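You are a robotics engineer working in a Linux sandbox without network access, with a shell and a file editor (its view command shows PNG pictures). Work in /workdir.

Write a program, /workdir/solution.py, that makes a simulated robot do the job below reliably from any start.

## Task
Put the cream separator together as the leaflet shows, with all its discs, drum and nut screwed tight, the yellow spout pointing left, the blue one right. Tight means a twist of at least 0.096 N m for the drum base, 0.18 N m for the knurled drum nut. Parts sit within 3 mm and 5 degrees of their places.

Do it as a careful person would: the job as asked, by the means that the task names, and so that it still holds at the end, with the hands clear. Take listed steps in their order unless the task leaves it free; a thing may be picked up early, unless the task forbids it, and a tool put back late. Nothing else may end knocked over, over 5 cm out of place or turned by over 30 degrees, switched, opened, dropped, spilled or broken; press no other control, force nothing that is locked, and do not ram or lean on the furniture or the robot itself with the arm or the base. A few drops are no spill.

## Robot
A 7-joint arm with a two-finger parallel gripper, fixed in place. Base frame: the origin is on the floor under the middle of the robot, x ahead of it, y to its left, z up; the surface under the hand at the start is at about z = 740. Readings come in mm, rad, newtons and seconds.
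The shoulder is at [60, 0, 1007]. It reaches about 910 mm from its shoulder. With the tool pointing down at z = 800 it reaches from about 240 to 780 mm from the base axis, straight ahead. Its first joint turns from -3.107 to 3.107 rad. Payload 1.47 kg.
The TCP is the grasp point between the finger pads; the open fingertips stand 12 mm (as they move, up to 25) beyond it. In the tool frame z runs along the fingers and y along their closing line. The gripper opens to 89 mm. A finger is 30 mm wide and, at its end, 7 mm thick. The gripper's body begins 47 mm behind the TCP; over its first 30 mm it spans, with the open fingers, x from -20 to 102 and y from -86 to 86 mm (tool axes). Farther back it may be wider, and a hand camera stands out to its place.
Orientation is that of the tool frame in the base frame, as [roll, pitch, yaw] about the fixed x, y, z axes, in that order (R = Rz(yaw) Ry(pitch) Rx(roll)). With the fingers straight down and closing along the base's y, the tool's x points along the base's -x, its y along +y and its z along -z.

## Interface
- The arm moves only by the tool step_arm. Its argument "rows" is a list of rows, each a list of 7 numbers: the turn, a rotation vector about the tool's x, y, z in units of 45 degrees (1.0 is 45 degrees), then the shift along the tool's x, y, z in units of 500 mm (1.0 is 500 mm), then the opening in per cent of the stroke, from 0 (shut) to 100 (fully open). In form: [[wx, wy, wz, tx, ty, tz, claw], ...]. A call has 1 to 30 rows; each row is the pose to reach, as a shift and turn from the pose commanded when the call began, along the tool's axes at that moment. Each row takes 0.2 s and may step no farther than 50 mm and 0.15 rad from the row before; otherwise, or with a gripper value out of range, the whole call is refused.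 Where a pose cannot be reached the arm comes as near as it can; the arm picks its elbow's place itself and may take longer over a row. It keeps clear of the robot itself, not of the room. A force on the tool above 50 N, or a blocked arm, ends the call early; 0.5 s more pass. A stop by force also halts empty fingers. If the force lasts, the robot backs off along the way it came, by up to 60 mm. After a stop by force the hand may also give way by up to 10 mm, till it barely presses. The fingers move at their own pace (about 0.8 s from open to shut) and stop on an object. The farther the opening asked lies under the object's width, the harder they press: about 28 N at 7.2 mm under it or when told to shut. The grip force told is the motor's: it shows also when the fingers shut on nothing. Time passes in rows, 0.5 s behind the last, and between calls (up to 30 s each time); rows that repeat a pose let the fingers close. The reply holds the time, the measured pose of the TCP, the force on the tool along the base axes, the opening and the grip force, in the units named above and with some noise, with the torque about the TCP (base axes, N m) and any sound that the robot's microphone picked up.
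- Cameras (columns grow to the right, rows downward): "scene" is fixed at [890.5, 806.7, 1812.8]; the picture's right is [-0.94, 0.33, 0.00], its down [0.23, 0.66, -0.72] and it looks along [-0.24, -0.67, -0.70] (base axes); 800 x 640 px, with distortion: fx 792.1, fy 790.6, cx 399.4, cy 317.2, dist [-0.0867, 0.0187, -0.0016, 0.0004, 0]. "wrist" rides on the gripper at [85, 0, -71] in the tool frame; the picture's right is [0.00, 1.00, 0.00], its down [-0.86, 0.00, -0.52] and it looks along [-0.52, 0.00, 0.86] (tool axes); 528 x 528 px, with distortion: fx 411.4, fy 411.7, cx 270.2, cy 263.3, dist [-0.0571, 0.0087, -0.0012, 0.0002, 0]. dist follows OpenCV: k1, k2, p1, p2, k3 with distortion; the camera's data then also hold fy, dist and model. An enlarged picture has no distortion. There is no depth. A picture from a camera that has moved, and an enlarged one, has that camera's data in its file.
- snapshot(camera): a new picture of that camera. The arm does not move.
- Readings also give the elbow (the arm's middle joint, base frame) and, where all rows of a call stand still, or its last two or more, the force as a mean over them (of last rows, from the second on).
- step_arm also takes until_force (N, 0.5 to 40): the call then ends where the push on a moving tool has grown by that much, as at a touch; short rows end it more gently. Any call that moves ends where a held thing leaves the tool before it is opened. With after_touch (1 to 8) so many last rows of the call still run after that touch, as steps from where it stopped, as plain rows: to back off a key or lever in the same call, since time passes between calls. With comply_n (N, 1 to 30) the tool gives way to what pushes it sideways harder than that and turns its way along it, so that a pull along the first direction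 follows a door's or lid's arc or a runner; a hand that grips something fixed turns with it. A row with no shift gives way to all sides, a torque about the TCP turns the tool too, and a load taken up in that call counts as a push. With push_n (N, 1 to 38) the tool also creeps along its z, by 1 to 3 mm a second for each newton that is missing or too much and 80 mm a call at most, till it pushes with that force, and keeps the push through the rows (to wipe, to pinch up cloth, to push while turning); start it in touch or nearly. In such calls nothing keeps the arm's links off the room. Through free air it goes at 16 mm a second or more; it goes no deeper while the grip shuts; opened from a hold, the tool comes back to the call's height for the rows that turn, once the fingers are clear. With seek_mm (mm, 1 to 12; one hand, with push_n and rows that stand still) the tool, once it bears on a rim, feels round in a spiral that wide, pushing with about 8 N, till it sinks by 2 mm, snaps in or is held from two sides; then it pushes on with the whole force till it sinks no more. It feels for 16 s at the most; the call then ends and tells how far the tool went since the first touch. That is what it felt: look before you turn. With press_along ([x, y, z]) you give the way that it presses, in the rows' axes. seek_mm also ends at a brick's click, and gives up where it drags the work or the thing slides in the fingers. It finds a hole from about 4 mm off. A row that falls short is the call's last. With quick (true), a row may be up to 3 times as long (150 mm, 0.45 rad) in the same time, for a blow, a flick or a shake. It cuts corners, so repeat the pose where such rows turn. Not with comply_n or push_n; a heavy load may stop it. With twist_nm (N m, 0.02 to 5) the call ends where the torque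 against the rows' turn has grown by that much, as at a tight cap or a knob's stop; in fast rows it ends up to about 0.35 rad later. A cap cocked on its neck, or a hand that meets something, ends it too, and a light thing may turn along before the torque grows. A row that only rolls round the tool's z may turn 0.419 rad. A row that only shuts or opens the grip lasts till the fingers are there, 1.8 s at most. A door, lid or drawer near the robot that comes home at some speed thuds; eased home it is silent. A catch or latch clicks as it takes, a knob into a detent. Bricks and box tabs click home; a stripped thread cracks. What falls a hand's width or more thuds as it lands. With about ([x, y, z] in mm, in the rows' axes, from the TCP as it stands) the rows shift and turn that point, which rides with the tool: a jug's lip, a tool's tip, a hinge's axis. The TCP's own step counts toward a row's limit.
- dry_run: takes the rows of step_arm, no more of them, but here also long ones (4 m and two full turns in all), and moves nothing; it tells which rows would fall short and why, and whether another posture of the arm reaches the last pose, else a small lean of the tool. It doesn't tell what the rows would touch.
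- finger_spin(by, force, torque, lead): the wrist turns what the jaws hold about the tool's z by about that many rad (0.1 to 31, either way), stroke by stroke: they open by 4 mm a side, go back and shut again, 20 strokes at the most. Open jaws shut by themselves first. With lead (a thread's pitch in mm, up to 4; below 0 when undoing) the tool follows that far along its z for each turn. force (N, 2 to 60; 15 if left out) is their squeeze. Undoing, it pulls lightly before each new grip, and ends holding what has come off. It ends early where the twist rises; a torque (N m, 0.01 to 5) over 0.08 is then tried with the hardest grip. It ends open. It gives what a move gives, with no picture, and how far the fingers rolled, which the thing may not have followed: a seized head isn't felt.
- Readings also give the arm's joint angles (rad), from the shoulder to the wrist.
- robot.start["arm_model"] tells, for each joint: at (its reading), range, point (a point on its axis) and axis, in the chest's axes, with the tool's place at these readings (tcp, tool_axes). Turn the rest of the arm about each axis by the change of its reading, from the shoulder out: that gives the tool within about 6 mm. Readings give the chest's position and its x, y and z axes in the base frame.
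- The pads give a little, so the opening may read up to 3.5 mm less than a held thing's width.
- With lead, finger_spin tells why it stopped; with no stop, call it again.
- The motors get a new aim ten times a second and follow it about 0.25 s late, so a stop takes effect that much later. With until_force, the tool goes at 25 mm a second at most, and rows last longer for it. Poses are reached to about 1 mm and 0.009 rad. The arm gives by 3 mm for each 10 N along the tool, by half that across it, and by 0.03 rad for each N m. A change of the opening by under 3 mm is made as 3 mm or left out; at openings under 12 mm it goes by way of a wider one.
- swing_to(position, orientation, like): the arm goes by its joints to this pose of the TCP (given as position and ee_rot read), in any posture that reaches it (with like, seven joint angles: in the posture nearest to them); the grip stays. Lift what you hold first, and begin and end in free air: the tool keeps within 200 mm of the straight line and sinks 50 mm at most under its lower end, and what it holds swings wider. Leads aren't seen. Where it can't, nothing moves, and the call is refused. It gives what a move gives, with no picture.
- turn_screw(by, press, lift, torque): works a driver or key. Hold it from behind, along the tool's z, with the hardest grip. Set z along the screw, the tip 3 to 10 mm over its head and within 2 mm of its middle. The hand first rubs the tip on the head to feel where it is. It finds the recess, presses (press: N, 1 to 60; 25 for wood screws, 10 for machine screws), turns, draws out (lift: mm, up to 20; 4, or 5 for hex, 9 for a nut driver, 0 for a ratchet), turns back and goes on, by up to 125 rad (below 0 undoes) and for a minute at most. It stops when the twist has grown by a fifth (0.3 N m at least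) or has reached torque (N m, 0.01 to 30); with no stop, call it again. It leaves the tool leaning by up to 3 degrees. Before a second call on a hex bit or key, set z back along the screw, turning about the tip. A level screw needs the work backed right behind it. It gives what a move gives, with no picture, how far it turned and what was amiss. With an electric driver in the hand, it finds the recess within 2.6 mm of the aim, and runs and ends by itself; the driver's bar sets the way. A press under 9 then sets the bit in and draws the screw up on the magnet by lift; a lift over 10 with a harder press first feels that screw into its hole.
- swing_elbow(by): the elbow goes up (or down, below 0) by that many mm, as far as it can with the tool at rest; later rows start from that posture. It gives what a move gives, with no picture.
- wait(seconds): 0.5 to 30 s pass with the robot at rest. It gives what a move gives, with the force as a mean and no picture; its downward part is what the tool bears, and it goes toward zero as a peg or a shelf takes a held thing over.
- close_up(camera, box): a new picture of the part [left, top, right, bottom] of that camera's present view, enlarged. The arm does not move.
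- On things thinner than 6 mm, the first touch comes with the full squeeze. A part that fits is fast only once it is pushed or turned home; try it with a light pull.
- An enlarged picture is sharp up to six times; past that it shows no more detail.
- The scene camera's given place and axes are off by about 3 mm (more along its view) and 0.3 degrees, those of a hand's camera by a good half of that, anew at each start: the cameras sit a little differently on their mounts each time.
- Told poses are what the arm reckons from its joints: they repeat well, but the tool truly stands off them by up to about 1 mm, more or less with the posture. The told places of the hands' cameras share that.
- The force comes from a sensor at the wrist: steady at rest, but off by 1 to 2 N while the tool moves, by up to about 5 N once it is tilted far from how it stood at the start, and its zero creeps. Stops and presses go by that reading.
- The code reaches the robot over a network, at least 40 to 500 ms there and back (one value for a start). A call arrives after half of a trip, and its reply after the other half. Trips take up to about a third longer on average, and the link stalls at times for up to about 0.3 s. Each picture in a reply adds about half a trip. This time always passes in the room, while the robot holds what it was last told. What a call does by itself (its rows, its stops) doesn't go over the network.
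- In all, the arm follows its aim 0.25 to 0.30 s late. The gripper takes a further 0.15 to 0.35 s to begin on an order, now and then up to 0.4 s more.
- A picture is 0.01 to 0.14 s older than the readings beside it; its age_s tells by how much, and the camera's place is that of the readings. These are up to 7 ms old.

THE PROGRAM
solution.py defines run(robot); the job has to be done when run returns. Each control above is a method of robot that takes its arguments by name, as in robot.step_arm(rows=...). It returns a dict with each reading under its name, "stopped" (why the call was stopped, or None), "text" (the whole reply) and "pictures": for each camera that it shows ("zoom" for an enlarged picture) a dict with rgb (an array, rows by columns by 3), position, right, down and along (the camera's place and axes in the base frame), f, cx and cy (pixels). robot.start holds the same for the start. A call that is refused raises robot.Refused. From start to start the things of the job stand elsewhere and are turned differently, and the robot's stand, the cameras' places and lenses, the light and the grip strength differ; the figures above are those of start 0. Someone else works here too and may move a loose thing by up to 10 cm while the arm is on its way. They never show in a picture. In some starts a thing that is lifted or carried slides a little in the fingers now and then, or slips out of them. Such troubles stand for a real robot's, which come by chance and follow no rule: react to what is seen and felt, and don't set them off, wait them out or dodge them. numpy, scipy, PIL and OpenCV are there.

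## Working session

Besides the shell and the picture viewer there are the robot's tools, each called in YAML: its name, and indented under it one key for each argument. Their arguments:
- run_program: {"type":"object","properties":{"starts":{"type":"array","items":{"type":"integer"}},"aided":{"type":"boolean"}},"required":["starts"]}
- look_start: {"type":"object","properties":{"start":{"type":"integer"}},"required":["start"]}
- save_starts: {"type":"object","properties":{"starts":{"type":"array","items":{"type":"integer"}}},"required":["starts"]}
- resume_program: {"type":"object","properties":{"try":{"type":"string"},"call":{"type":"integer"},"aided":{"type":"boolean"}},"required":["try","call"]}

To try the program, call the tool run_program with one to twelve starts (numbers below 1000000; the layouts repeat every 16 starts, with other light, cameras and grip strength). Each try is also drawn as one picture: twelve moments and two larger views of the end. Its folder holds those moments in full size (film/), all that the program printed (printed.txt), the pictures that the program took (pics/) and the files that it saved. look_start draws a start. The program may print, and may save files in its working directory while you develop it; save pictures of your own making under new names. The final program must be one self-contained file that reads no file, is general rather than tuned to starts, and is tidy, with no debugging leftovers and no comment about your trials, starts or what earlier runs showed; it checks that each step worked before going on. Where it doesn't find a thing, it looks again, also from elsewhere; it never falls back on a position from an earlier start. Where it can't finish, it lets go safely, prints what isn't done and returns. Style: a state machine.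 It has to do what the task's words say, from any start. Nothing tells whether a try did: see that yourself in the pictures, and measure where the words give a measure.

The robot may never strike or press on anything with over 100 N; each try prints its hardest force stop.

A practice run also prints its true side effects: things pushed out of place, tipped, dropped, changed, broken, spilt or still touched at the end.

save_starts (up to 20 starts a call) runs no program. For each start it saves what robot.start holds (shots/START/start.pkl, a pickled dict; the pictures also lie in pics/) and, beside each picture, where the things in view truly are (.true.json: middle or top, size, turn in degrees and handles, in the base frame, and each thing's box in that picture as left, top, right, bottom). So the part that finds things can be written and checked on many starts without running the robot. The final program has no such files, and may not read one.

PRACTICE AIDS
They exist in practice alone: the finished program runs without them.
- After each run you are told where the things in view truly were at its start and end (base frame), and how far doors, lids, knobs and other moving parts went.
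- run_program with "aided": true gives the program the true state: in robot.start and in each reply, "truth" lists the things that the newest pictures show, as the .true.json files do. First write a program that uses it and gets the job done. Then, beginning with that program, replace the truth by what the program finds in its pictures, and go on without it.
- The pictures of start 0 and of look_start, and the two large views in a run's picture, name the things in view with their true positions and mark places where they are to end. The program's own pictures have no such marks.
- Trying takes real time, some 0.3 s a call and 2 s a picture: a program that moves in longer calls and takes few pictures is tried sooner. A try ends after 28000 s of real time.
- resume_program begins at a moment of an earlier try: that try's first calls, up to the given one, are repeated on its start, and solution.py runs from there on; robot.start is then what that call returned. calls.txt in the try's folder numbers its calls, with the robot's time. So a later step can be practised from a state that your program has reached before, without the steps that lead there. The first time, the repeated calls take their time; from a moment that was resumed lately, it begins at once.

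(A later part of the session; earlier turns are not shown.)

```bash
cd /workdir && ls && wc -l src/*.py && cat build.sh && cat src/d_job.py
```

```text
__pycache__
base0.py
base1.py
build.sh
dev.py
dropper.py
dropper2.py
drops.py
dv.py
e1.py
e10.py
e11.py
e12.py
e2.py
e3.py
e4.py
e5.py
e6.py
e7.py
e8.py
e9.py
ed.py
f1.py
l.sh
mont.py
o.sh
o1.txt
pics
resume.sh
runs
shots
solution.py
src
src_025
src_028
start0
sv.py
t1.py
t10.py
t11.py
t12.py
t13.py
t14.py
t15.py
t16.py
t17.py
t18.py
t19.py
t2.py
t20.py
t21.py
t22.py
t23.py
t24.py
t25.py
t26.py
t27.py
t28.py
t29.py
t3.py
t30.py
t31.py
t32.py
t33.py
t34.py
t35.py
t36.py
t37.py
t38.py
t39.py
t4.py
t40.py
t41.py
t42.py
t43.py
t44.py
t45.py
t46.py
t5.py
t6.py
t7.py
t8.py
t9.py
v
  375 src/a_geom.py
  453 src/b_vision.py
  337 src/c_arm.py
  788 src/d_job.py
 1953 total
#!/bin/sh
# sh build.sh            -> final build ; sh build.sh dev [STOP_AT] -> with spy
cat src/[a-z]_*.py > solution.py
if [ "$1" = dev ]; then
  echo "STOP_AT = ${2:-99}" >> solution.py
  echo "STATES = '$(sed -n '/-- the states/,$p' src/d_job.py | grep -o '^    def [a-z_]*(self)' | sed 's/    def //; s/(self)//' | tr '\n' ' ')'" >> solution.py
  cat dev.py >> solution.py
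fi
python3 -m py_compile solution.py


# ---------------------------------------------------------------- the leaflet

SLANT = math.pi / 4
DISC_PITCH = 4.15


class Grip:
    """How the fingers take a part.

    height: of the lowest fingertip over the part's underside.
    width, opening: the gap when holding, and on the way in and out.
    radius, roll: where a wall is pinched off the axis, and how far it leans out.
    tilts: how far the hand may lean.
    stem: where along its axis the part is taken when it lies on its side.
    plate: where along its axis it has a plate by which to move it if the stem is hemmed in.
    """

    def __init__(self, height, width, opening, radius=0.0, roll=0.0,
                 tilts=(0, 0.25, 0.5, SLANT), stem=None, plate=None):
        self.height, self.width, self.opening = height, width, opening
        self.radius, self.roll, self.tilts = radius, roll, tilts
        self.stem, self.plate = stem, plate
        self.inside = opening < width
        self.reach = finger_reach(width)

    def standing_holds(self, shape):
        """Tool poses in the frame of a standing part, each with its cost."""
        for yaw, tilt, side in itertools.product(np.radians(np.arange(0, 360, 15)), self.tilts,
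                                                 (1, -1) if self.radius else (1,)):
            out = side * downward(yaw)[:, 1]
            if shape.keyed and out[0] > 0.8:
                continue
            turn = rot(np.cross(UP, out) * self.roll) @ downward(yaw, tilt)
            along = FINGER_HALF_WIDTH * tilt / SLANT
            height = self.height + (FINGER_HALF_WIDTH - along) * math.sin(tilt)
            pipe_unseen = shape.keyed and (out[0] < -0.1 or math.cos(yaw) < 0.5)
            yield (2.5 * tilt + 0.6 * pipe_unseen,
                   pose(turn, self.radius * out + height * UP - turn @ [-along, 0, self.reach]))

    def stem_holds(self, place):
        """Tool poses in the frame of a lying part, leaning toward its top and to a side."""
        middle, yaw = apply(place, self.stem * UP), heading(place[:3, 2])
        for tilt, roll in itertools.product((SLANT, 0.6, 0.4, 0.2, 0),
                                            (0, 0.14, -0.14, 0.28, -0.28)):
            aside = rot(roll * place[:3, 2])
            low = (FINGER_HALF_WIDTH * math.sin(tilt)
                   + (self.opening / 2 + 7) * abs(math.tan(roll)))
            tip = middle + max(-12, TABLE + 3 + low - middle[2]) * aside[:, 2]
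            for turn in (aside @ downward(yaw + math.pi, tilt), aside @ downward(yaw, -tilt)):
                yield (6 * (SLANT - tilt) + 2 * abs(roll),
                       inverse(place) @ pose(turn, tip - self.reach * turn[:, 2]))

    def plate_holds(self, place):
        """Tool poses in the frame of a lying part that pinch the upper edge of its plate."""
        for roll, radius, side in itertools.product(np.linspace(-0.8, 0.8, 9), (17, 23), (1, -1)):
            out = level(heading(place[2, :2]) + roll)
            turn = np.c_[np.cross(side * UP, -out), side * UP, -out]
            yield (6 + radius / 20 + abs(roll),
                   pose(turn, (radius + self.reach) * out + self.plate * UP))

    def holds(self, shape, place):
        if lean(place) < 1:
            return self.standing_holds(shape)
        return [*self.stem_holds(place), *(self.plate_holds(place) if self.plate else ())]


class Step:
    """A part's turn in the leaflet.  Heights are those of its underside over the table.

    seat: its height when in place.
    entered: the height under which it has found its way in.
    push: the force with which it is set on.
    yaw: where its pipe points, from straight behind the housing.
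    torque: the twist that screws it tight.
    press: for a part that slides the last of its way alone, how the open fingers press it.
    play: how far off the axis it may sit, if that has to be checked from above.
    """

    def __init__(self, shape, grip, seat, entered, push=7.0, yaw=None, torque=None,
                 press=None, play=None):
        self.shape, self.grip, self.seat, self.entered = shape, grip, seat, entered
        self.push, self.yaw, self.torque, self.press, self.play = push, yaw, torque, press, play


STEPS = [
    Step(BASE, Grip(72, 16.2, 36, stem=58, plate=7.2), 90, 99, push=5, torque=0.14),
    Step(RING, Grip(-1.5, 4.5, 14, radius=35.2, tilts=(SLANT,)), 98, 111, push=3,
         press=Grip(4, 68, 68, tilts=(SLANT,)), play=1.4),
    Step(CONE, Grip(38, 22.2, 42, stem=45), 104.7, 187, push=10),
    *(Step(DISC, Grip(20.2, 13, 0, tilts=(SLANT,)), 109 + DISC_PITCH * count, 174, push=2.5,
           press=Grip(21, 36, 36, tilts=(0,))) for count in range(7)),
    Step(BRASS, Grip(25, 28.9, 48, stem=29), 138, 144),
    Step(COVER, Grip(63.5, 40.6, 60, stem=69), 102, 115),
    Step(NUT, Grip(2.5, 32.6, 50, stem=6.3), 178.2, 193, push=5, torque=0.26),
    Step(BLUE, Grip(35, 5, 14, radius=64), 105.3, 108.5, yaw=-math.pi / 2),
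    Step(YELLOW, Grip(24, 5, 16, radius=64), 146.6, 150, yaw=math.pi / 2),
    Step(CHAMBER, Grip(38, 74.8, STROKE), 181, 184.5),
    Step(FLOAT, Grip(14, 13.2, 24), 198.7, 203, push=3, play=2.0),
    Step(BOWL, Grip(82, 6, 24, radius=95.3, roll=0.166), 227.9, 231.5),
    Step(TAP, Grip(103.1, 22, 42, stem=106.5), 233.9, 252, push=8),
]

# Camera height, radius and azimuths for looking over the whole table.
LOOKOUT = 620.0
SURVEYS = [(440, np.radians([-75, -45, -15, 15, 45, 75])),
           (330, np.radians([-90, -60, -30, 0, 30, 60, 90])),
           (520, np.radians([-82, -60, -37, -15, 7, 30, 52, 75]))]

# Swivel, tilt and sideways offset of the views that calibrate the camera.
CALIBRATION = [(2.2, 0.2, -40), (1.3, SLANT, 40), (0.7, 0.3, 0), (0.0, -0.1, 0),
               (-0.7, 0.3, 0), (-1.3, SLANT, -40), (-2.2, 0.2, 40)]

# Shifts by which a part that rests on a rim is tried again.
FEELS = [np.zeros(3)] + [radius * level(radius + 1.26 * 2 * count)
                         for radius in (1.2, 2.4) for count in range(5)]

MAX_SETBACKS = 14


def cheapest(options, count, limit=math.inf):
    """The best few of some (cost, thing) options that cost less than a limit."""
    options = sorted(options, key=lambda option: option[0])
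    return [thing for cost, thing in options[:count] if cost < limit]


# ---------------------------------------------------------------- the job

class Job:
    """The state machine.  Each state is a method that returns the next one."""

    def __init__(self, robot):
        self.arm = Arm(robot)
        self.steps = list(STEPS)
        self.stack, self.loose = [], []
        self.overview = []
        self.backdrop = None
        self.place = None
        self.hold = None
        self.held = False
        self.failed_grips, self.setbacks, self.presses = [], 0, 0

    def run(self):
        state = self.survey
        while state:
            try:
                state = state()
            except (Setback, self.arm.robot.Refused) as reason:
                print(f"{self.step.shape.name}: {reason}")
                self.setbacks += 1
                state = None if state == self.give_up else self.recover
            if self.setbacks > MAX_SETBACKS:
                state, self.setbacks = self.give_up, 0

    # ------------------------------------------------------------ what is known

    @property
    def step(self):
        return self.steps[0] if self.steps else STEPS[-1]

    @property
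    def housing(self):
        return self.stack[0][1]

    @property
    def others(self):
        return self.stack + self.loose

    @property
    def stack_top(self):
        return max((place[2, 3] + shape.top for shape, place in self.stack), default=TABLE)

    @property
    def viewing_distance(self):
        return max(190, 2.4 * self.step.shape.radius + 60) + self.step.shape.top / 2

    def seat(self, yaw=0.0):
        """Where the present part belongs; yaw turns a part that may point any way."""
        step = self.step
        return self.housing @ pose(rot((step.yaw or yaw) * UP), step.seat * UP)

    def room(self, *things):
        return Room(self.arm.linkage, [*self.others, *things], self.backdrop)

    def carried(self, hold=None):
        """Points on the hand, and on the present part if the hand has it."""
        if hold is None:
            return tool_points(self.arm.opening)
        return np.vstack([tool_points(self.step.grip.width),
                          apply(inverse(hold), self.step.shape.hull)])

    def bare(self, points):
        """The share of some spots of the table that were seen uncovered."""
        points = points * [1, 1, 0] + TABLE * UP
        seen = [(view, view.project(points)) for view in self.overview]
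        return np.any([(view.sample(view.colours["table"], pixels[None])[0] > 0.4)
                       & view.inside(pixels) for view, pixels in seen], 0).mean()

    def take_stock(self, views):
        """Forgets the loose parts that some views miss, and finds those not yet known."""
        for thing in list(self.loose):
            rest = [other for other in self.others if other is not thing]
            near = [view for view in views if view.outline(*thing, rest)[3] > 0.7]
            if near and refine(near, *thing, looseness(*thing), rest).support < 0.4:
                self.loose = [other for other in self.loose if other is not thing]
        shapes = [step.shape for step in self.steps]
        for finder, sought in ((standing_fits, shapes),
                               (lying_fits, [shape for shape in shapes if shape.rolls])):
            missing = Counter(sought) - Counter(shape for shape, _ in self.loose)
            self.loose += detect(views, missing, self.housing[2, 3], self.others, finder)
        depths = [apply(inverse(self.housing) @ place, shape.hull)[:, 0].max()
                  for shape, place in self.others]
        if self.backdrop is not None:
            depths.append((inverse(self.housing) @ self.backdrop)[0, 3])
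        self.backdrop = self.housing @ pose(None, [max(200, *depths), 0, 0])

    # ------------------------------------------------------------ getting about

    def travel(self, goal, *things):
        """Goes to a pose by the first clear way that the arm can follow."""
        carried = self.carried(self.hold if self.held else None)
        for legs in self.room(*things).routes(self.arm.aim, goal, carried, not self.held):
            if self.arm.reaches(legs):
                return self.arm.follow(legs, 36.0 if self.held else 42.0)
        raise Setback("there is no clear way")

    def viewpoint(self, turn, point, distance):
        """A tool pose from which a point shows clear of the fingers."""
        sight = self.arm.mount[:3, 3] + distance * np.array([-0.36, 0, 0.933])
        return pose(turn, point - turn @ sight)

    def lookout(self, radius, way, height=LOOKOUT):
        """A tool pose with the camera high over the table, looking down."""
        turn, height = downward(way, 0.68), max(TABLE + height, self.stack_top + 190)
        return pose(turn, around(radius, way, height) - turn @ self.arm.mount[:3, 3])

    def look_round(self, radius, ways, height=LOOKOUT):
        self.arm.opening = STROKE
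        views = []
        for way in ways[::-1] if azimuth(self.arm.tool[:3, 3]) > 0 else ways:
            try:
                self.travel(self.lookout(radius, way, height))
            except Setback:
                self.unwind(way)
            views.append(self.arm.look())
        return views

    def unwind(self, way):
        """Brings the arm to a plain posture, high over the table near an azimuth."""
        arm = self.arm
        if self.stack:
            try:
                self.travel(self.lookout(460, azimuth(arm.tool[:3, 3])))
            except Setback:
                arm.rise(TABLE + 450 - arm.tool[2, 3], 42.0)
        if not any(arm.swing(self.lookout(460, way + aside))
                   for aside in (0, 0.3, -0.3, 0.7, -0.7, 1.2, -1.2)):
            raise Setback("the arm cannot swing round")

    def straighten(self):
        if self.arm.wound_up:
            self.unwind(azimuth(self.housing[:3, 3]))

    def back_off(self):
        """Opens the fingers and draws them straight up."""
        self.held = False
        self.arm.grip(self.step.grip.opening)
        self.arm.rise(45)

    # ------------------------------------------------------------ planning

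    def hover(self, tool):
        """A pose from which to view the part before a grasp, as far off as the arm reaches."""
        middle = apply(self.place, self.step.shape.top / 2 * UP)
        near, far = self.over(tool), self.viewpoint(tool[:3, :3], middle, self.viewing_distance)
        poses = (between(near, far, share) for share in np.arange(1, 0, -0.1))
        return next((hover for hover in poses if headroom(hover) > 15), near)

    def over(self, tool):
        """The tool straight above a grasp, its fingertips just over the part."""
        top = apply(self.place, self.step.shape.hull)[:, 2].max()
        return raised(tool, top + 12 - apply(tool, self.carried())[:, 2].min())

    def seatable(self, hold):
        """Whether the part can go onto the stack as it is held."""
        return lean(hold) > math.pi - (0.15 if self.step.torque else 1.05)

    def seats(self, room, hold):
        """The part's poses on the stack that suit the arm, the best first."""
        yaws = [0.0] if self.step.yaw else np.radians(np.arange(0, 360, 15))
        swivel = bearing(self.place @ hold)[3]
        return cheapest(((room.strain(seat @ hold, HAND_POINTS)
                          + 0.2 * abs(bearing(seat @ hold)[3] - swivel), seat)
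                         for seat in map(self.seat, yaws)), 10)

    def free_spots(self, room):
        """Spots of the table with room for the present part, the nearest first."""
        way, patch = azimuth(self.housing[:3, 3]), grid(self.step.shape.radius + 12, 8)
< truncated lines 400-562 >
...in self.steps)
                - sum(shape is DISC for shape, _ in self.loose))
        return count if fit.support > 0.6 and 0 < count <= away else 0

    def sight_seated(self, view):
        """What a view shows on the stack: how many of the coming steps are done, and
        else the pose of the present part if it sits amiss."""
        step, shape = self.step, self.step.shape
        shift = self.stack_shift(view, self.seat())
        seat = shifted(self.seat(), shift)
        if shape is DISC:
            return self.count_discs(view, seat), None
        start = aim_pipe(view, shape, seat, self.stack) if shape.pipe else seat
        if start is None:
            return 0, None
        seated = locate(view, shape, start, grid(1.5, 0.5),
                        spread(0.6, 0.4, 0.006, 0.05 * shape.keyed), self.stack)
        heights = [1.0] if step.play else np.arange(3, self.stack_top - seat[2, 3] + 4, 1.0)
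        amiss = locate(view, shape, start, grid(7, 1.0, heights),
                       spread(3, 3, 0.15, 0.1 * shape.keyed), self.stack)
        best = seated
        if amiss.support > seated.support + 0.12 and differ(amiss.place, seated.place, 2.5, 0.07):
            best = amiss
        if best.support < 0.6 or view.colour_match(*best.thing, self.stack) < 0.45:
            return 0, None
        if (best is seated and apart(seated.place, seat) < (step.play or 2.6)
                and not differ(seated.place, seat, math.inf, 0.05)):
            return 1, None
        return 0, shifted(best.place, -shift)

    # ------------------------------------------------------------ the states

    def survey(self):
        """Looks over the table and finds the housing."""
        self.unwind(azimuth(self.arm.tool[:3, 3]))
        for radius, ways in SURVEYS:
            self.overview = self.look_round(radius, ways)
            for _, place in detect(self.overview, {HOUSING: 1}, TABLE, []):
                way = azimuth(place[:3, 3])
                yaw = way + wrap(4 * (heading(place[:3, 0]) - way)) / 4
                self.stack = [(HOUSING, pose(rot(yaw * UP), place[:3, 3]))]
                return self.calibrate
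        print("The housing is not to be found.")
        return self.give_up

    def calibrate(self):
        """Measures the housing and the camera's error on its mount."""
        arm, way = self.arm, azimuth(self.housing[:3, 3])
        arm.correction = pose()
        self.straighten()
        rim, fits = apply(self.housing, HOUSING.top * UP), []
        for swivel, tilt, aside in CALIBRATION:
            turn = downward(way + swivel, tilt)
            tool = self.viewpoint(turn, rim + aside * turn[:, 1] - 35 * turn[:, 0], 240)
            if self.room().strain(tool, self.carried()) < 4:
                self.travel(tool)
                fits.append(locate(arm.look(), HOUSING, self.housing,
                                   grid(9, 1.0, np.arange(-9, 10, 1.5)), spread(3, 2, 0.004, 0.05)))
        fits = [fit for fit in fits if fit.good]
        if len(fits) < 4:
            self.stack = []
            raise Setback("the housing is not where it was seen")
        arm.opening = 0.0
        touch = pose(downward(way), rim - 64.5 * level(way) + finger_reach(0) * UP)
        self.travel(raised(touch, 12))
        arm.settle(raised(touch, 5))
        if not arm.lower(touch[2, 3] - 6, 3.0, stride=1.0):
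            raise Setback("the fingers missed the housing's rim")
        height = arm.tool[2, 3] - finger_reach(0)
        arm.rise(40)
        arm.correction, housing = calibrate(fits, height)
        self.stack = [(HOUSING, housing)]
        for view in self.overview:
            view.camera = view.told @ arm.correction
        self.take_stock(self.overview)
        return self.count_parts

    def count_parts(self):
        """Looks from elsewhere while parts are unaccounted for, so as to run into none."""
        for radius, ways in SURVEYS[1:]:
            if len(self.loose) < len(self.steps):
                self.overview = self.look_round(radius, ways)
                self.take_stock(self.overview)
        return self.choose

    def choose(self):
        """Picks the next part of the leaflet."""
        self.place = None
        if not self.steps:
            return self.finish
        options = [thing for thing in self.loose if thing[0] is self.step.shape]
        if not options:
            return self.search
        self.straighten()
        options.sort(key=lambda option: apart(option[1], self.housing))
        thing = options[self.setbacks % len(options)]
        self.loose = [other for other in self.loose if other is not thing]
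        self.place = thing[1]
        return self.approach

    def search(self):
        """Looks for the present part where it was lost and all over the table.  Things
        that it may have fallen on are searched early and late in turn."""
        def missing():
            return all(shape is not self.step.shape for shape, _ in self.loose)

        self.straighten()
        near = []
        if self.place is not None:
            radius, way = bearing(self.place)[:2]
            near = self.look_round(np.clip(radius - 80, 320, 600), [way - 0.1, way + 0.1], 470)
            self.take_stock(near)
        for count, (radius, ways) in enumerate(SURVEYS):
            if missing() and near and count == self.setbacks % 2:
                self.loose += find_fallen(near, self.step.shape, self.housing[2, 3], self.others)
            if missing():
                self.overview = self.look_round(radius, ways)
                self.take_stock(self.overview)
        if missing():
            self.place = self.seat()
            raise Setback("it is not on the table")
        return self.choose

    def approach(self):
        """Plans a hold and looks at the part from above it."""
        self.arm.opening = self.step.grip.opening
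        self.hold, planned = self.plan(), self.place
        self.travel(self.hover(planned @ self.hold), (self.step.shape, planned))
        self.sight(14)
        if differ(self.place, planned, 7, 0.1):
            self.hold = self.plan()
        return self.take

    def take(self):
        """Sets the fingers about the part, grips it and lifts it a little."""
        arm, grip = self.arm, self.step.grip
        self.travel(self.over(self.place @ self.hold), (self.step.shape, self.place))
        self.sight(4)
        tool = self.place @ self.hold
        arm.settle(self.over(tool))
        arm.lower(tool[2, 3], 3.5, stride=4.0)
        if arm.tool[2, 3] > tool[2, 3] + 3.5:
            self.failed_grips.append(tool[:3, :3])
            raise Setback("the fingers met something on the way down")
        aimed = self.place
        self.sight(3)
        if apart(self.place, aimed) > (2.5 if lean(aimed) < 1 else 5):
            raise Setback("it has shifted")
        arm.grip(grip.width if grip.inside else 0.0)
        if abs(arm.gap - grip.width) > 3.5:
            self.failed_grips.append(tool[:3, :3])
            raise Setback("the fingers did not get hold of it")
        self.hold, self.held = inverse(aimed) @ arm.tool, True
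        if not grip.inside:
            self.hold[:3, 3] -= self.hold[:3, 1] * (inverse(tool) @ arm.tool)[1, 3]
        arm.rise(30, 10.0)
        return self.weigh_up

    def weigh_up(self):
        """Sees how the part sits in the fingers, and so where it can go."""
        return self.put_on if self.sight_held(self.arm.look()) else self.set_down

    def set_down(self):
        """Stands the part on a free spot, to take it afresh."""
        arm, shape = self.arm, self.step.shape
        place = self.destination(self.room(), arm.aim, self.hold, self.rests)
        if place is None:
            raise Setback("there is no room to stand it")
        self.travel(raised(place @ self.hold, 35))
        self.sight_held(arm.look())
        lowest = apply(arm.tool @ inverse(self.hold), shape.hull)[:, 2].min()
        if not arm.lower(arm.tool[2, 3] - lowest + TABLE - 10, 3.5, stride=3.0):
            raise Setback("it did not reach the table")
        foot = (arm.tool @ inverse(self.hold))[:3, 3]
        self.back_off()
        self.place = pose(None, [*foot[:2], self.housing[2, 3]])
        self.setbacks += 1
        return self.search

    def put_on(self):
        """Carries the part over the stack, lines it up and lowers it into place."""
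        arm, step = self.arm, self.step
        seat = self.destination(self.room(), arm.aim, self.hold, self.seats)
        if seat is None:
            return self.set_down
        above = self.stack_top + 12 - seat[2, 3]
        self.travel(raised(seat @ self.hold, above))
        view = arm.look()
        if not self.sight_held(view):
            return self.set_down
        shift = self.stack_shift(view, view.tool @ inverse(self.hold))
        self.place = shifted(seat, shift * [1, 1, 0])
        tool = self.place @ self.hold
        entered = tool[2, 3] + step.entered - step.seat
        arm.settle(raised(tool, above))
        if arm.tool[2, 3] > entered + 14 and arm.lower(entered + 9, step.push):
            raise Setback("something is in its way")
        for shift in FEELS:
            arm.settle(shifted(tool, shift + (entered + 8 - tool[2, 3]) * UP))
            arm.lower(max(tool[2, 3] - 3, entered - 12), step.push, stride=2.0)
            if arm.tool[2, 3] < entered:
                break
        else:
            raise Setback("it does not go in")
        if step.torque:
            return self.screw
        if arm.tool[2, 3] > tool[2, 3] + 2 and not step.press:
            arm.lower(tool[2, 3] - 3, step.push, stride=4.0, comply_n=2.0)
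        self.back_off()
        return self.press if step.shape is RING else self.check

    def screw(self):
        """Turns the part down its thread till it is tight."""
        arm, step, grip = self.arm, self.step, self.step.grip
        self.held = False
        arm.grip(grip.width + 10)
        if differ(arm.tool, pose(arm.tool[:3, :3], self.place[:3, 3]), grip.height + 50, math.inf):
            self.travel(pose(downward(azimuth(self.place[:3, 3])),
                             self.place[:3, 3] + (grip.height + grip.reach) * UP))
        for _ in range(6):
            arm.settle(pose(downward(heading(arm.tool[:3, 0])),
                            [*self.place[:2, 3], arm.tool[2, 3]]))
            if arm.spin(by=31.0, force=20.0, torque=step.torque, lead=1.5):
                self.back_off()
                return self.check
            if arm.gap < grip.width:
                break
        raise Setback("it does not screw tight")

    def check(self):
        """Looks whether the part sits in its place, and picks a remedy if it does not."""
        shape, amiss = self.step.shape, None
        self.arm.opening, self.place = STROKE, self.seat()
        self.straighten()
        for tool in self.check_poses():
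            self.travel(tool, (shape, self.place))
            done, seen = self.sight_seated(self.arm.look())
            for _ in range(done):
                self.stack.append((shape, self.seat()))
                self.steps.pop(0)
            if done:
                self.failed_grips, self.setbacks, self.presses = [], 0, 0
                return self.choose
            if seen is not None:
                amiss, confirmed = seen, amiss is not None
                if confirmed:
                    break
        print(f"{shape.name}: it does not sit in its place")
        self.setbacks += 1
        if self.step.press and self.presses < 2:
            return self.press
        if amiss is None or shape is DISC:
            self.presses = 0
            return self.search
        self.place = amiss
        return self.nudge if shape is RING else self.screw if self.step.torque else self.approach

    def press(self):
        """Presses a part that may hang askew from two sides in turn, so that it goes down."""
        arm, step, seat, room = self.arm, self.step, self.seat(), self.room()
        arm.opening, self.presses = step.press.opening, self.presses + 1
        self.straighten()
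        above = self.stack_top + 8 - seat[2, 3] - step.press.height
        tools = [seat @ hold for _, hold in step.press.standing_holds(step.shape)]
        tools.sort(key=lambda tool: room.strain(tool, HAND_POINTS))
        for tool in (tools[0], next(tool for tool in tools
                                    if abs(tool[:3, 1] @ tools[0][:3, 1]) < 0.3)):
            self.travel(raised(tool, above))
            shift = self.stack_shift(arm.look(), seat) * [1, 1, 0]
            arm.settle(shifted(tool, shift + above * UP))
            if not arm.lower(tool[2, 3] + 9, 4.0):
                arm.lower(tool[2, 3] - 3, step.push + 3, stride=1.5)
            proud = arm.tool[2, 3] - tool[2, 3]
            arm.rise(above)
        return self.press if proud > 2.2 and self.presses < 2 else self.check

    def nudge(self):
        """Pushes in the side of the ring that juts out, so that the other drops off the boss."""
        arm, seat, room = self.arm, self.seat(), self.room()
        arm.opening = 0.0
        out = level(heading(self.place[:3, 3] - seat[:3, 3]))
        stroke = apart(self.place, seat) + 8
        start = seat[:3, 3] + (RING.radius + stroke) * out + UP
        options = []
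        for yaw, tilt in itertools.product(np.arange(-0.9, 1, 0.3), (SLANT, -SLANT)):
            turn = downward(heading(-tilt * out) + yaw, tilt)
            corner = [-math.copysign(FINGER_HALF_WIDTH, tilt), 0, finger_reach(0)]
            tool = pose(turn, start - turn @ corner)
            options.append((room.strain(raised(tool, 4), tool_points(0)) + 2 * abs(yaw), tool))
        for tool in cheapest(options, 1):
            self.travel(raised(tool, 20))
            if not arm.lower(tool[2, 3], 3.0):
                arm.step([shifted(tool, -way * out) for way in np.linspace(1, stroke, 10)],
                         until_force=3.0)
                arm.move(tool)
            arm.rise(45)
        return self.check

    def recover(self):
        """Gets clear after a setback, and takes the step up again."""
        arm = self.arm
        if len(self.stack) < 1:
            return self.survey
        if self.backdrop is None:
            return self.calibrate
        if self.held:
            arm.rise(15)
            return self.weigh_up
        self.back_off()
        on_stack = self.place is not None and apart(self.place, self.housing) < 30
        return self.check if on_stack else self.search

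    def give_up(self):
        """Lets go safely and tells what is left."""
        print("Not done:", ", ".join(step.shape.name for step in self.steps))
        if self.held:
            self.arm.lower(self.arm.tool[2, 3] - 145, 3.0)
        self.back_off()

    def finish(self):
        self.arm.opening = STROKE
        self.travel(self.lookout(400, azimuth(self.housing[:3, 3])))
        print("The separator is put together.")


def run(robot):
    Job(robot).run()
```

```bash
cd /workdir && sed -n 345,530p src/d_job.py
```

```text
    def grasp_cost(self, room, hold, carried):
        step, tool = self.step, self.place @ hold
        cost = room.strain(tool, carried) + 6 * abs(tool[2, 1])
        if cost == math.inf:
            return cost
        points = apply(tool, carried)
        low = points[points[:, 2] < TABLE + 11]
        if len(low):
            cost += 5 * (1 - self.bare(low)) + (low[:, 2].min() < TABLE)
        if not self.seatable(hold):
            cost += 10
        elif step.yaw:
            cost += room.strain(self.seat() @ hold, HAND_POINTS)
        return cost + 3 * sum(norm(rotvec(turn.T @ tool[:3, :3])) < 0.5
                              for turn in self.failed_grips)

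    def plan(self):
        """The best hold on the present part with which the arm can go all the way."""
        shape, grip = self.step.shape, self.step.grip
        room, full = self.room(), self.room((shape, self.place))
        carried = self.carried()
        options = [(cost + self.grasp_cost(room, hold, carried), hold)
                   for cost, hold in grip.holds(shape, self.place)]
        for hold in cheapest(options, 40):
            tool = self.place @ hold
            hover, over = self.hover(tool), self.over(tool)
            ways = itertools.product(full.routes(self.arm.aim, hover, carried),
                                     itertools.islice(full.routes(hover, over, carried), 1))
            if not any(self.arm.reaches([*to, *down, [over, tool]]) for to, down in ways):
                continue
            places = self.seats if self.seatable(hold) else self.rests
            if self.destination(room, raised(tool, 30), hold, places) is not None:
                return hold
        raise Setback("the hand finds no room to take it")

    # ------------------------------------------------------------ measuring

    def sight(self, reach):
        """Measures the present part where it rests, or sees that it is still there if
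        the fingers hide much of it."""
        shape, view = self.step.shape, self.arm.look()
        loose = looseness(shape, self.place)
        fit = refine([view], shape, self.place, loose, self.others)
        if fit.shown < 0.6:
            if fit.shown > 0.15 and fit.support < 0.3:
                raise Setback("it is no longer where it was seen")
            return
        moved = locate(view, shape, self.place, grid(reach, 1.0), loose, self.others)
        if moved.support > fit.support - 0.1:
            fit = moved
        if fit.support < 0.72 and lean(self.place) < 1:
            fit = prop_up(view, fit, self.others)
        if fit.support < 0.4 or view.colour_match(shape, fit.place, self.others) < 0.3:
            raise Setback("it is no longer where it was seen")
        self.place = fit.place

    def sight_held(self, view):
        """Measures the part in the fingers; tells whether it can go onto the stack so."""
        shape, grip = self.step.shape, self.step.grip
        expected = view.tool @ inverse(self.hold)
        if abs(self.arm.gap - grip.width) > 3.5:
            self.held, self.place = False, expected
            raise Setback("it is not in the fingers")
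        aimed = aim_pipe(view, shape, expected, ()) if shape.pipe else None
        if aimed is not None and not differ(aimed, expected, math.inf, 0.25):
            expected = aimed
        yaw = 0.03 if shape.keyed else 0.0
        fit = refine([view], shape, expected, spread(1.0, 0.7, 0.015, yaw))
        if fit.support < 0.7:
            pad, axis = apply(view.tool, [0, 0, grip.reach - 8]), view.tool[:3, 1]
            most = 0.3 if self.seatable(self.hold) else 1.9
            swung = [turned(expected, swing * axis, pad) for swing in np.arange(-most, most, 0.05)]
            slid = spun(view, shape, swung, grid(5, 1.0, np.arange(-10, 3, 1.5)), ())
            slid = refine([view], shape, slid, spread(3, 3, 0.1, 3 * yaw))
            if slid.support > max(0.55, fit.support + 0.08):
                fit = slid
        if fit.support > 0.45:
            self.hold = inverse(fit.place) @ view.tool
        elif grip.inside:
            self.held, self.place = False, expected
            raise Setback("it does not show on the fingers")
        return self.seatable(self.hold) and (fit.support > 0.45 or self.setbacks > 2)

    def stack_shift(self, view, place):
        """How far from its known place the stack shows in a view, past the present part."""
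        index = max(k for k, (shape, _) in enumerate(self.stack) if shape.radius > 60)
        shape, known = self.stack[index]
        loose, others = spread(0.8, 0.4, 0), [(self.step.shape, place), *self.stack[index + 1:]]
        near = refine([view], shape.body, known, loose, others)
        wide = locate(view, shape.body, known, grid(3, 0.5), loose, others)
        fit = wide if wide.shown > 0.35 or wide.support > near.support + 0.15 else near
        return (fit.place[:3, 3] - known[:3, 3]) * fit.good

    def check_poses(self):
        """Tool poses that show the present part on the stack from several sides."""
        shape, seat = self.step.shape, self.seat()
        way, room = azimuth(seat[:3, 3]), self.room((shape, seat))
        middle = apply(seat, max(shape.top / 2, self.stack_top - 55 - seat[2, 3]) * UP)
        best_tilt, options = 0.35 if self.step.play else -0.35, []
        for swivel, tilt in itertools.product(np.arange(-2.1, 2.2, 0.7), (-0.35, 0, 0.35, 0.7)):
            tool = self.viewpoint(downward(way + swivel, tilt), middle, self.viewing_distance)
            end_on = abs(level(way + swivel) @ seat[:3, 0]) if shape.pipe else 0
            options.append((room.strain(tool, tool_points(STROKE)) + 4 * abs(tilt - best_tilt)
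                            + 2 * end_on
                            + 0.4 * abs(swivel - bearing(self.arm.tool)[3]), tool))
        poses = []
        for tool in cheapest(options, 20, 7.5):
            if all(differ(tool, other, math.inf, 1.0) for other in poses):
                poses.append(tool)
        return poses[:3]

    def count_discs(self, view, seat):
        """How many more discs than known lie on the stack, by the height of the top one."""
        under = [thing for thing in self.stack if thing[0] is not DISC]
        fit = locate(view, DISC, seat, grid(0, 1, np.arange(-9, 28, 0.5)),
                     spread(0.3, 0.4, 0.004), under)
        count = round((fit.place[2, 3] - seat[2, 3]) / DISC_PITCH) + 1
        away = (sum(step.shape is DISC for step in self.steps)
                - sum(shape is DISC for shape, _ in self.loose))
        return count if fit.support > 0.6 and 0 < count <= away else 0

    def sight_seated(self, view):
        """What a view shows on the stack: how many of the coming steps are done, and
        else the pose of the present part if it sits amiss."""
        step, shape = self.step, self.step.shape
        shift = self.stack_shift(view, self.seat())
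        seat = shifted(self.seat(), shift)
        if shape is DISC:
            return self.count_discs(view, seat), None
        start = aim_pipe(view, shape, seat, self.stack) if shape.pipe else seat
        if start is None:
            return 0, None
        seated = locate(view, shape, start, grid(1.5, 0.5),
                        spread(0.6, 0.4, 0.006, 0.05 * shape.keyed), self.stack)
        heights = [1.0] if step.play else np.arange(3, self.stack_top - seat[2, 3] + 4, 1.0)
        amiss = locate(view, shape, start, grid(7, 1.0, heights),
                       spread(3, 3, 0.15, 0.1 * shape.keyed), self.stack)
        best = seated
        if amiss.support > seated.support + 0.12 and differ(amiss.place, seated.place, 2.5, 0.07):
            best = amiss
        if best.support < 0.6 or view.colour_match(*best.thing, self.stack) < 0.45:
            return 0, None
        if (best is seated and apart(seated.place, seat) < (step.play or 2.6)
                and not differ(seated.place, seat, math.inf, 0.05)):
            return 1, None
        return 0, shifted(best.place, -shift)

    # ------------------------------------------------------------ the states

    def survey(self):
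        """Looks over the table and finds the housing."""
        self.unwind(azimuth(self.arm.tool[:3, 3]))
        for radius, ways in SURVEYS:
            self.overview = self.look_round(radius, ways)
            for _, place in detect(self.overview, {HOUSING: 1}, TABLE, []):
                way = azimuth(place[:3, 3])
                yaw = way + wrap(4 * (heading(place[:3, 0]) - way)) / 4
                self.stack = [(HOUSING, pose(rot(yaw * UP), place[:3, 3]))]
                return self.calibrate
        print("The housing is not to be found.")
        return self.give_up

    def calibrate(self):
        """Measures the housing and the camera's error on its mount."""
        arm, way = self.arm, azimuth(self.housing[:3, 3])
        arm.correction = pose()
        self.straighten()
        rim, fits = apply(self.housing, HOUSING.top * UP), []
        for swivel, tilt, aside in CALIBRATION:
            turn = downward(way + swivel, tilt)
            tool = self.viewpoint(turn, rim + aside * turn[:, 1] - 35 * turn[:, 0], 240)
            if self.room().strain(tool, self.carried()) < 4:
                self.travel(tool)
                fits.append(locate(arm.look(), HOUSING, self.housing,
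                                   grid(9, 1.0, np.arange(-9, 10, 1.5)), spread(3, 2, 0.004, 0.05)))
        fits = [fit for fit in fits if fit.good]
        if len(fits) < 4:
            self.stack = []
            raise Setback("the housing is not where it was seen")
        arm.opening = 0.0
        touch = pose(downward(way), rim - 64.5 * level(way) + finger_reach(0) * UP)
        self.travel(raised(touch, 12))
        arm.settle(raised(touch, 5))
        if not arm.lower(touch[2, 3] - 6, 3.0, stride=1.0):
            raise Setback("the fingers missed the housing's rim")
        height = arm.tool[2, 3] - finger_reach(0)
```

```bash
cd /workdir && cat src/a_geom.py
```

```text
"""Puts a cream separator together.

The hand camera finds the parts and measures each one on the table, in the
fingers and on the stack by fitting its outline to the picture.  A state
machine takes the parts in the leaflet's order and checks every step.
Lengths are in mm, angles in rad, and a pose is a 4 x 4 matrix.
"""
import copy
import itertools
import math
from collections import Counter

import cv2
import numpy as np
from scipy.optimize import least_squares
from scipy.spatial.transform import Rotation

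UP = np.array([0.0, 0.0, 1.0])
TABLE = 740.0


# ---------------------------------------------------------------- poses

def pose(turn=None, place=(0, 0, 0)):
    matrix = np.eye(4)
    if turn is not None:
        matrix[:3, :3] = turn
    matrix[:3, 3] = place
    return matrix


def inverse(matrix):
    turn = matrix[:3, :3].T
    return pose(turn, -turn @ matrix[:3, 3])


def apply(matrix, points):
    return np.asarray(points, float) @ matrix[:3, :3].T + matrix[:3, 3]


def rot(vector):
    return cv2.Rodrigues(np.array(vector, float))[0]


def rotvec(turn):
    return Rotation.from_matrix(turn).as_rotvec()


def shifted(matrix, shift):
    return pose(matrix[:3, :3], matrix[:3, 3] + shift)


def raised(matrix, height):
    return shifted(matrix, height * UP)


def turned(matrix, vector, about):
    """The pose after a turn, given in base axes, about a point."""
    turn = rot(vector)
    return pose(turn @ matrix[:3, :3], about + turn @ (matrix[:3, 3] - about))


def between(one, other, share):
    """The pose a share of the way from one pose to another."""
    step = inverse(one) @ other
    return one @ pose(rot(share * rotvec(step[:3, :3])), share * step[:3, 3])


def differ(one, other, distance, angle):
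    """Whether two poses are more than a distance or an angle apart."""
    step = inverse(one) @ other
    return norm(step[:3, 3]) > distance or norm(rotvec(step[:3, :3])) > angle


def level(angle):
    return np.array([math.cos(angle), math.sin(angle), 0.0])


def heading(vector):
    return math.atan2(vector[1], vector[0])


def wrap(angle):
    return (angle + math.pi) % (2 * math.pi) - math.pi


def norm(vector):
    return float(np.linalg.norm(vector))


def unit(vectors):
    length = np.linalg.norm(vectors, axis=-1, keepdims=True)
    return vectors / np.maximum(length, 1e-9)


def lean(matrix):
    """How far a pose's z axis is from upright."""
    return math.acos(np.clip(matrix[2, 2], -1, 1))


def apart(one, other):
    """The level distance between two poses."""
    return norm(one[:2, 3] - other[:2, 3])


def downward(yaw, tilt=0.0):
    """Tool axes: fingers down, camera toward yaw, fingers tilted that way."""
    return rot(yaw * UP) @ np.diag([1.0, -1.0, -1.0]) @ rot([0, tilt, 0])


# ---------------------------------------------------------------- the gripper

STROKE = 89.0
FINGER_HALF_WIDTH = 15.0


def finger_reach(gap):
    """How far the fingertips stand beyond the TCP at an opening."""
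    return math.sqrt(55.0 ** 2 - (gap / 2 - 9) ** 2) - 29.1


def finger_boxes(gap):
    """The fingers and their links as boxes (low, high) in the tool frame."""
    tip, half = finger_reach(gap), gap / 2
    right = [((-15, half, tip - 42), (15, half + 7, tip)),
             ((-9, half, tip - 46), (9, half + 13, tip - 7)),
             ((-15, half * 0.5, -47), (15, half + 21, tip - 38)),
             ((-8, half, -66), (8, half * 0.75 + 52, tip - 50 - gap * 0.1))]
    left = [((a[0], -b[1], a[2]), (b[0], -a[1], b[2])) for a, b in right]
    return np.array(right + left, float)


HAND_BOXES = np.array([((-26, -50, -100), (26, 50, -47)),
                       ((-37, -50, -165), (37, 50, -100)),
                       ((-55, -18, -124), (-30, 18, -82)),
                       ((74, -13, -101), (107, 13, -66)),
                       ((30, -6, -132), (80, 6, -90)),
                       ((-40, -53, -230), (40, 53, -165))], float)


def box_points(boxes, spacing):
    """Points on the faces of boxes."""
    points = []
    for low, high in boxes:
        ticks = [np.linspace(a, b, int((b - a) / spacing) + 2) for a, b in zip(low, high)]
        block = np.array(list(itertools.product(*ticks)))
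        points.append(block[((block == low) | (block == high)).any(1)])
    return np.vstack(points)


HAND_POINTS = box_points(HAND_BOXES, 15.0)


# ---------------------------------------------------------------- the parts

def ray_spans(origins, rays, low, high):
    """Where rays enter and leave a box, as fractions of their length."""
    rays = np.where(np.abs(rays) < 1e-9, 1e-9, rays)
    one, other = (low - origins) / rays, (high - origins) / rays
    return np.minimum(one, other).max(-1), np.maximum(one, other).min(-1)


class Solid:
    """A turned shape.  Its section runs anticlockwise through (r, z) points;
    a third number marks a corner that shows as a sharp circle."""

    CELL = 0.5

    def __init__(self, section, colour, place=None):
        self.section = np.array([point[:2] for point in section], float)
        self.circles = [point[:2] for point in section if len(point) > 2]
        self.colour = colour
        self.place = pose() if place is None else place
        self.radius, self.top = self.section.max(0)
        size = (int(self.top / self.CELL) + 8, int(self.radius / self.CELL) + 8)
        filled = np.zeros(size, np.uint8)
        corners = (self.section / self.CELL + [0, 3]) * 8
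        cv2.fillPoly(filled, [corners.round().astype(np.int32)], 1, shift=3)
        self.core = cv2.erode(filled, np.ones((3, 3), np.uint8)) > 0

    def sides(self):
        """The faces as (one end, other end, outward normal) in (r, z)."""
        for one, other in zip(self.section, np.roll(self.section, -1, 0)):
            if one[0] > 0 or other[0] > 0:
                along = unit(other - one)
                yield one, other, np.array([along[1], -along[0]])

    def outline(self, eye, spacing):
        """Points and tangents of the lines that show from a viewpoint."""
        points, tangents = [], []
        for radius, height in self.circles:
            count = int(np.clip(2 * math.pi * radius / spacing, 16, 90))
            angle = np.arange(count) * 2 * math.pi / count
            cos, sin = np.cos(angle), np.sin(angle)
            points.append(np.c_[radius * cos, radius * sin, 0 * cos + height])
            tangents.append(np.c_[-sin, cos, 0 * cos])
        distance = max(norm(eye[:2]), 1e-6)
        for one, other, normal in self.sides():
            length = norm(other - one)
            if normal[0] < 0.2 or length < 6:
                continue
            cosine = (normal @ one - normal[1] * eye[2]) / (normal[0] * distance)
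            if abs(cosine) > 0.98:
                continue
            share = np.linspace(0.1, 0.9, int(length / spacing) + 2)[:, None]
            for sign in (1, -1):
                out = level(heading(eye) + sign * math.acos(cosine))
                start, end = (out * r + UP * z for r, z in (one, other))
                points.append(start + share * (end - start))
                tangents.append(0 * share + unit(end - start))
        return np.vstack(points), np.vstack(tangents)

    def surface(self, spacing):
        """Points all over the surface, with their outward normals."""
        points, normals = [], []
        for one, other, normal in self.sides():
            rings = int(norm(other - one) / spacing + 0.8)
            for ring in range(rings):
                radius, height = one + (other - one) * (ring + 0.5) / rings
                count = max(6, int(2 * math.pi * radius / spacing))
                angle = np.arange(count) * 2 * math.pi / count
                out = np.c_[np.cos(angle), np.sin(angle), 0 * angle]
                points.append(out * radius + UP * height)
                normals.append(out * normal[0] + UP * normal[1])
        return np.vstack(points), np.vstack(normals)

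    def hides(self, points, eye):
        """Which points, in this shape's frame, it hides from a viewpoint."""
        rays = eye - points
        high = np.array([self.radius, self.radius, self.top])
        enter, leave = ray_spans(points, rays, high * [-1, -1, 0], high)
        enter = np.maximum(enter, 1.2 / np.linalg.norm(rays, axis=1))
        hidden = enter < np.minimum(leave, 1)
        share = np.linspace(enter[hidden], leave[hidden], 56).T[..., None]
        walk = points[hidden, None] + share * rays[hidden, None]
        column = np.hypot(walk[..., 0], walk[..., 1]) / self.CELL + 0.5
        row = walk[..., 2] / self.CELL + 3.5
        column = np.minimum(column.astype(int), self.core.shape[1] - 1)
        row = np.clip(row.astype(int), 0, self.core.shape[0] - 1)
        hidden[hidden] = self.core[row, column].any(1)
        return hidden


class Shape:
    """A part: solids and straight edges, with z up from its underside.

    marks: level rings (inner r, outer r, z, colour) that give it away from above.
    foot: the points of a plate or holder that stands on the table with it.
    stand: the height of its underside over the table, and by how much that and
    its tilt may differ.
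    rolls: the two circles (r, z) that bear it when it lies on its side.
    """

    def __init__(self, name, solids, marks, lines=(), foot=None, stand=(0, 0.5, 0.003),
                 rolls=None):
        self.name, self.solids, self.marks = name, solids, marks
        self.lines, self.stand, self.rolls = lines, stand, rolls
        self.radius, self.top = solids[0].radius, solids[0].top
        self.pipe = solids[1] if len(solids) > 1 else None
        self.keyed = bool(self.pipe or lines)
        self.body = Shape(name, solids[:1], marks) if self.keyed else self
        self.hull, self.cloud = (
            np.vstack([apply(solid.place, solid.surface(spacing)[0]) for solid in solids])
            for spacing in (max(5.0, self.radius / 5), 2.0))
        if foot is not None:
            self.cloud = np.vstack([self.cloud, foot])

    def lying(self, middle, yaw):
        """Its pose on its side, about a point of the table, the top toward yaw."""
        (low_r, low_z), (high_r, high_z) = self.rolls
        droop = math.atan2(low_r - high_r, high_z - low_z)
        height = low_r * math.cos(droop) + low_z * math.sin(droop)
        return pose(rot(yaw * UP) @ rot([0, math.pi / 2 + droop, 0]),
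                    middle + height * UP - 0.3 * self.top * level(yaw))

    def tumbled(self, middle):
        """Its poses at all likely tilts and heights over a point of the table."""
        tilts = np.arange(0, 0.7, 0.16)
        if self.rolls:
            tilts = np.r_[tilts, lean(self.lying(middle, 0)) + np.array([-0.35, 0, 0.35])]
        for tilt in tilts:
            for yaw in np.linspace(0, 2 * math.pi, 1 + int(30 * math.sin(tilt)), endpoint=False):
                turn = rot(tilt * level(yaw))
                lowest = (self.hull @ turn[2]).min()
                for height in np.arange(0, 110, 20 if self.radius < 60 else 12):
                    yield pose(turn, middle + (height - lowest) * UP)


def slab(half, height):
    return box_points([((-half, -half, height - 1), (half, half, height))], 2.0)


def spout(name, colour, top, collar, collar_top, collar_foot):
    pan = Solid([(collar_foot - 3.6, 2), (58, 0), (62, 0), (62, 6), (66, 6),
                 (66, top, 1), (62.4, top, 1), (62.4, 12), (collar_foot, 8),
                 (collar, collar_top, 1), (collar - 3.5, collar_top, 1)], colour)
    pipe = Solid([(0, 0), (9, 0), (9, 79, 1), (0, 79)], colour,
                 pose(rot([0, 1.712, 0]), (66, 0, 22.4)))
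    return Shape(name, [pan, pipe], [(42, 66, top - 8, colour), (70, 76, top, "table")])


def disc(name, colour, top, rolls=None):
    section = [(27.9, 0), (30.8, 0, 1), (14.45, 23.4), (14.45, top, 1), (11.25, top, 1),
               (11.25, 23.4)]
    if top == 23.4:
        del section[5], section[2]
    shade = "bright" if colour == "steel" else colour
    return Shape(name, [Solid(section, colour)],
                 [(0, 9, top, "dark"), (12, 15, top, shade), (16, 28, 11, colour)],
                 rolls=rolls)


PLATE_EDGES = [apply(pose(rot(k * math.pi / 2 * UP)), [(84, -75, 8), (84, 75, 8)])
               for k in range(4)]

HOUSING = Shape(
    "housing",
    [Solid([(0, 8), (72.6, 8), (66.7, 80), (66.7, 111.4, 1), (62.4, 111.4, 1), (62.4, 79),
            (11, 79), (11, 90), (5, 90), (5, 101.3), (3.9, 102.4, 1), (0, 102.4)], "steel")],
    [(62, 67, 111.4, "bright"), (20, 55, 85, "steel"), (78, 96, 8, "red")],
    lines=PLATE_EDGES, foot=slab(84, 12.5))
BASE = Shape(
    "drum base",
    [Solid([(0, 0), (37.9, 0, 1), (37.9, 7.7, 1), (32.4, 7.7), (32.4, 13.3, 1), (30.7, 14.5, 1),
            (8, 14.5), (7.9, 87.6, 1), (7.8, 98.6), (6.3, 100.4, 1), (0, 100.4)], "steel")],
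    [(10, 30, 14.7, "bright"), (0, 6, 100, "bright"), (42, 48, 0, "table")],
    rolls=((38, 8), (7.8, 98.6)))
RING = Shape(
    "rubber ring",
    [Solid([(32.7, 0, 1), (37.6, 0, 1), (37.6, 4, 1), (32.6, 4, 1)], "red")],
    [(33.5, 37.5, 9, "red"), (42, 47, 9, "table")],
    stand=(6, 6, 0.15))
CONE = Shape(
    "disc cone",
    [Solid([(8.3, 0), (30.7, 0, 1), (14.4, 23.4), (11.1, 23.4), (11.1, 64), (9.9, 65.3, 1),
            (8.3, 65.3)], "dark")],
    [(0, 29, 4, "dark"), (0, 9, 60, "dark"), (35, 41, 0, "table")],
    rolls=((30.8, 0), (11.1, 64)))
DISC = disc("steel disc", "steel", 23.4)
BRASS = disc("brass disc", "gold", 35.1, rolls=((30.8, 0), (14.45, 35.1)))
COVER = Shape(
    "drum cover",
    [Solid([(34.5, 0), (37.3, 0, 1), (37.3, 38.6, 1), (20.4, 62.2), (20.4, 76, 1),
            (8.3, 76, 1), (8.3, 73), (17, 73), (17, 61), (34.5, 37)], "steel")],
    [(0, 6, 76, "dark"), (10, 19, 76, "bright"), (22, 36, 50, "steel")],
    rolls=((37.3, 0), (37.3, 38.6)))
NUT = Shape(
    "drum nut",
    [Solid([(8.1, 0), (16.5, 0, 1), (16.5, 12.6, 1), (8.1, 12.6, 1)], "gold")],
    [(0, 6, 12.7, "dark"), (9, 15, 12.7, "gold"), (21, 27, 0, "table")],
    rolls=((16.5, 0), (16.5, 12.6)))
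BLUE = spout("blue spout", "blue", 48.2, 43.8, 36.5, 43.8)
YELLOW = spout("yellow spout", "gold", 40.2, 27.2, 30.6, 35)
CHAMBER = Shape(
    "float chamber",
    [Solid([(58, 0), (62, 0), (62, 6), (66.2, 6), (66.2, 9.5, 1), (58, 9.5), (58, 17.7, 1),
            (37.2, 17.7), (37.2, 53.2, 1), (33.6, 53.2, 1), (33.6, 17.7), (3.5, 17.7),
            (3.5, 14), (58, 14)], "steel")],
    [(39, 65, 15, "bright"), (0, 37, 40, "steel"), (71, 78, 0, "table")])
FLOAT = Shape(
    "float",
    [Solid([(0, 0), (24.8, 0), (27.7, 2.9, 1), (27.7, 8.9, 1), (24.8, 12), (6.6, 12), (6.6, 27),
            (5.4, 27.7, 1), (0, 27.7)], "red")],
    [(0, 26, 12, "red"), (32, 38, 0, "table")])
BOWL = Shape(
    "bowl",
    [Solid([(10.7, 0), (32.5, 0), (33, 6.5), (91, 46), (99.9, 102.8, 1), (95.5, 102.8, 1),
            (87, 48), (31, 11), (13.8, 11), (13.8, 30.4, 1), (10.7, 30.4, 1)], "steel")],
    [(96, 101, 102.3, "bright"), (30, 85, 50, "steel"), (106, 114, 102.3, "table")])
TAP = Shape(
    "milk tap",
    [Solid([(0, 0), (8.6, 0, 1), (9.1, 22.8, 1), (5, 25), (5, 101), (10.9, 103, 1),
            (10.9, 119, 1), (8, 122, 1), (0, 122)], "dark")],
    [(0, 9, 122, "dark"), (0, 4, 70, "dark"), (13, 23, 24.5, "wood")],
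    foot=slab(30, 22.5), stand=(2.1, 1, 0.003), rolls=((8.6, 0), (10.9, 103)))
```

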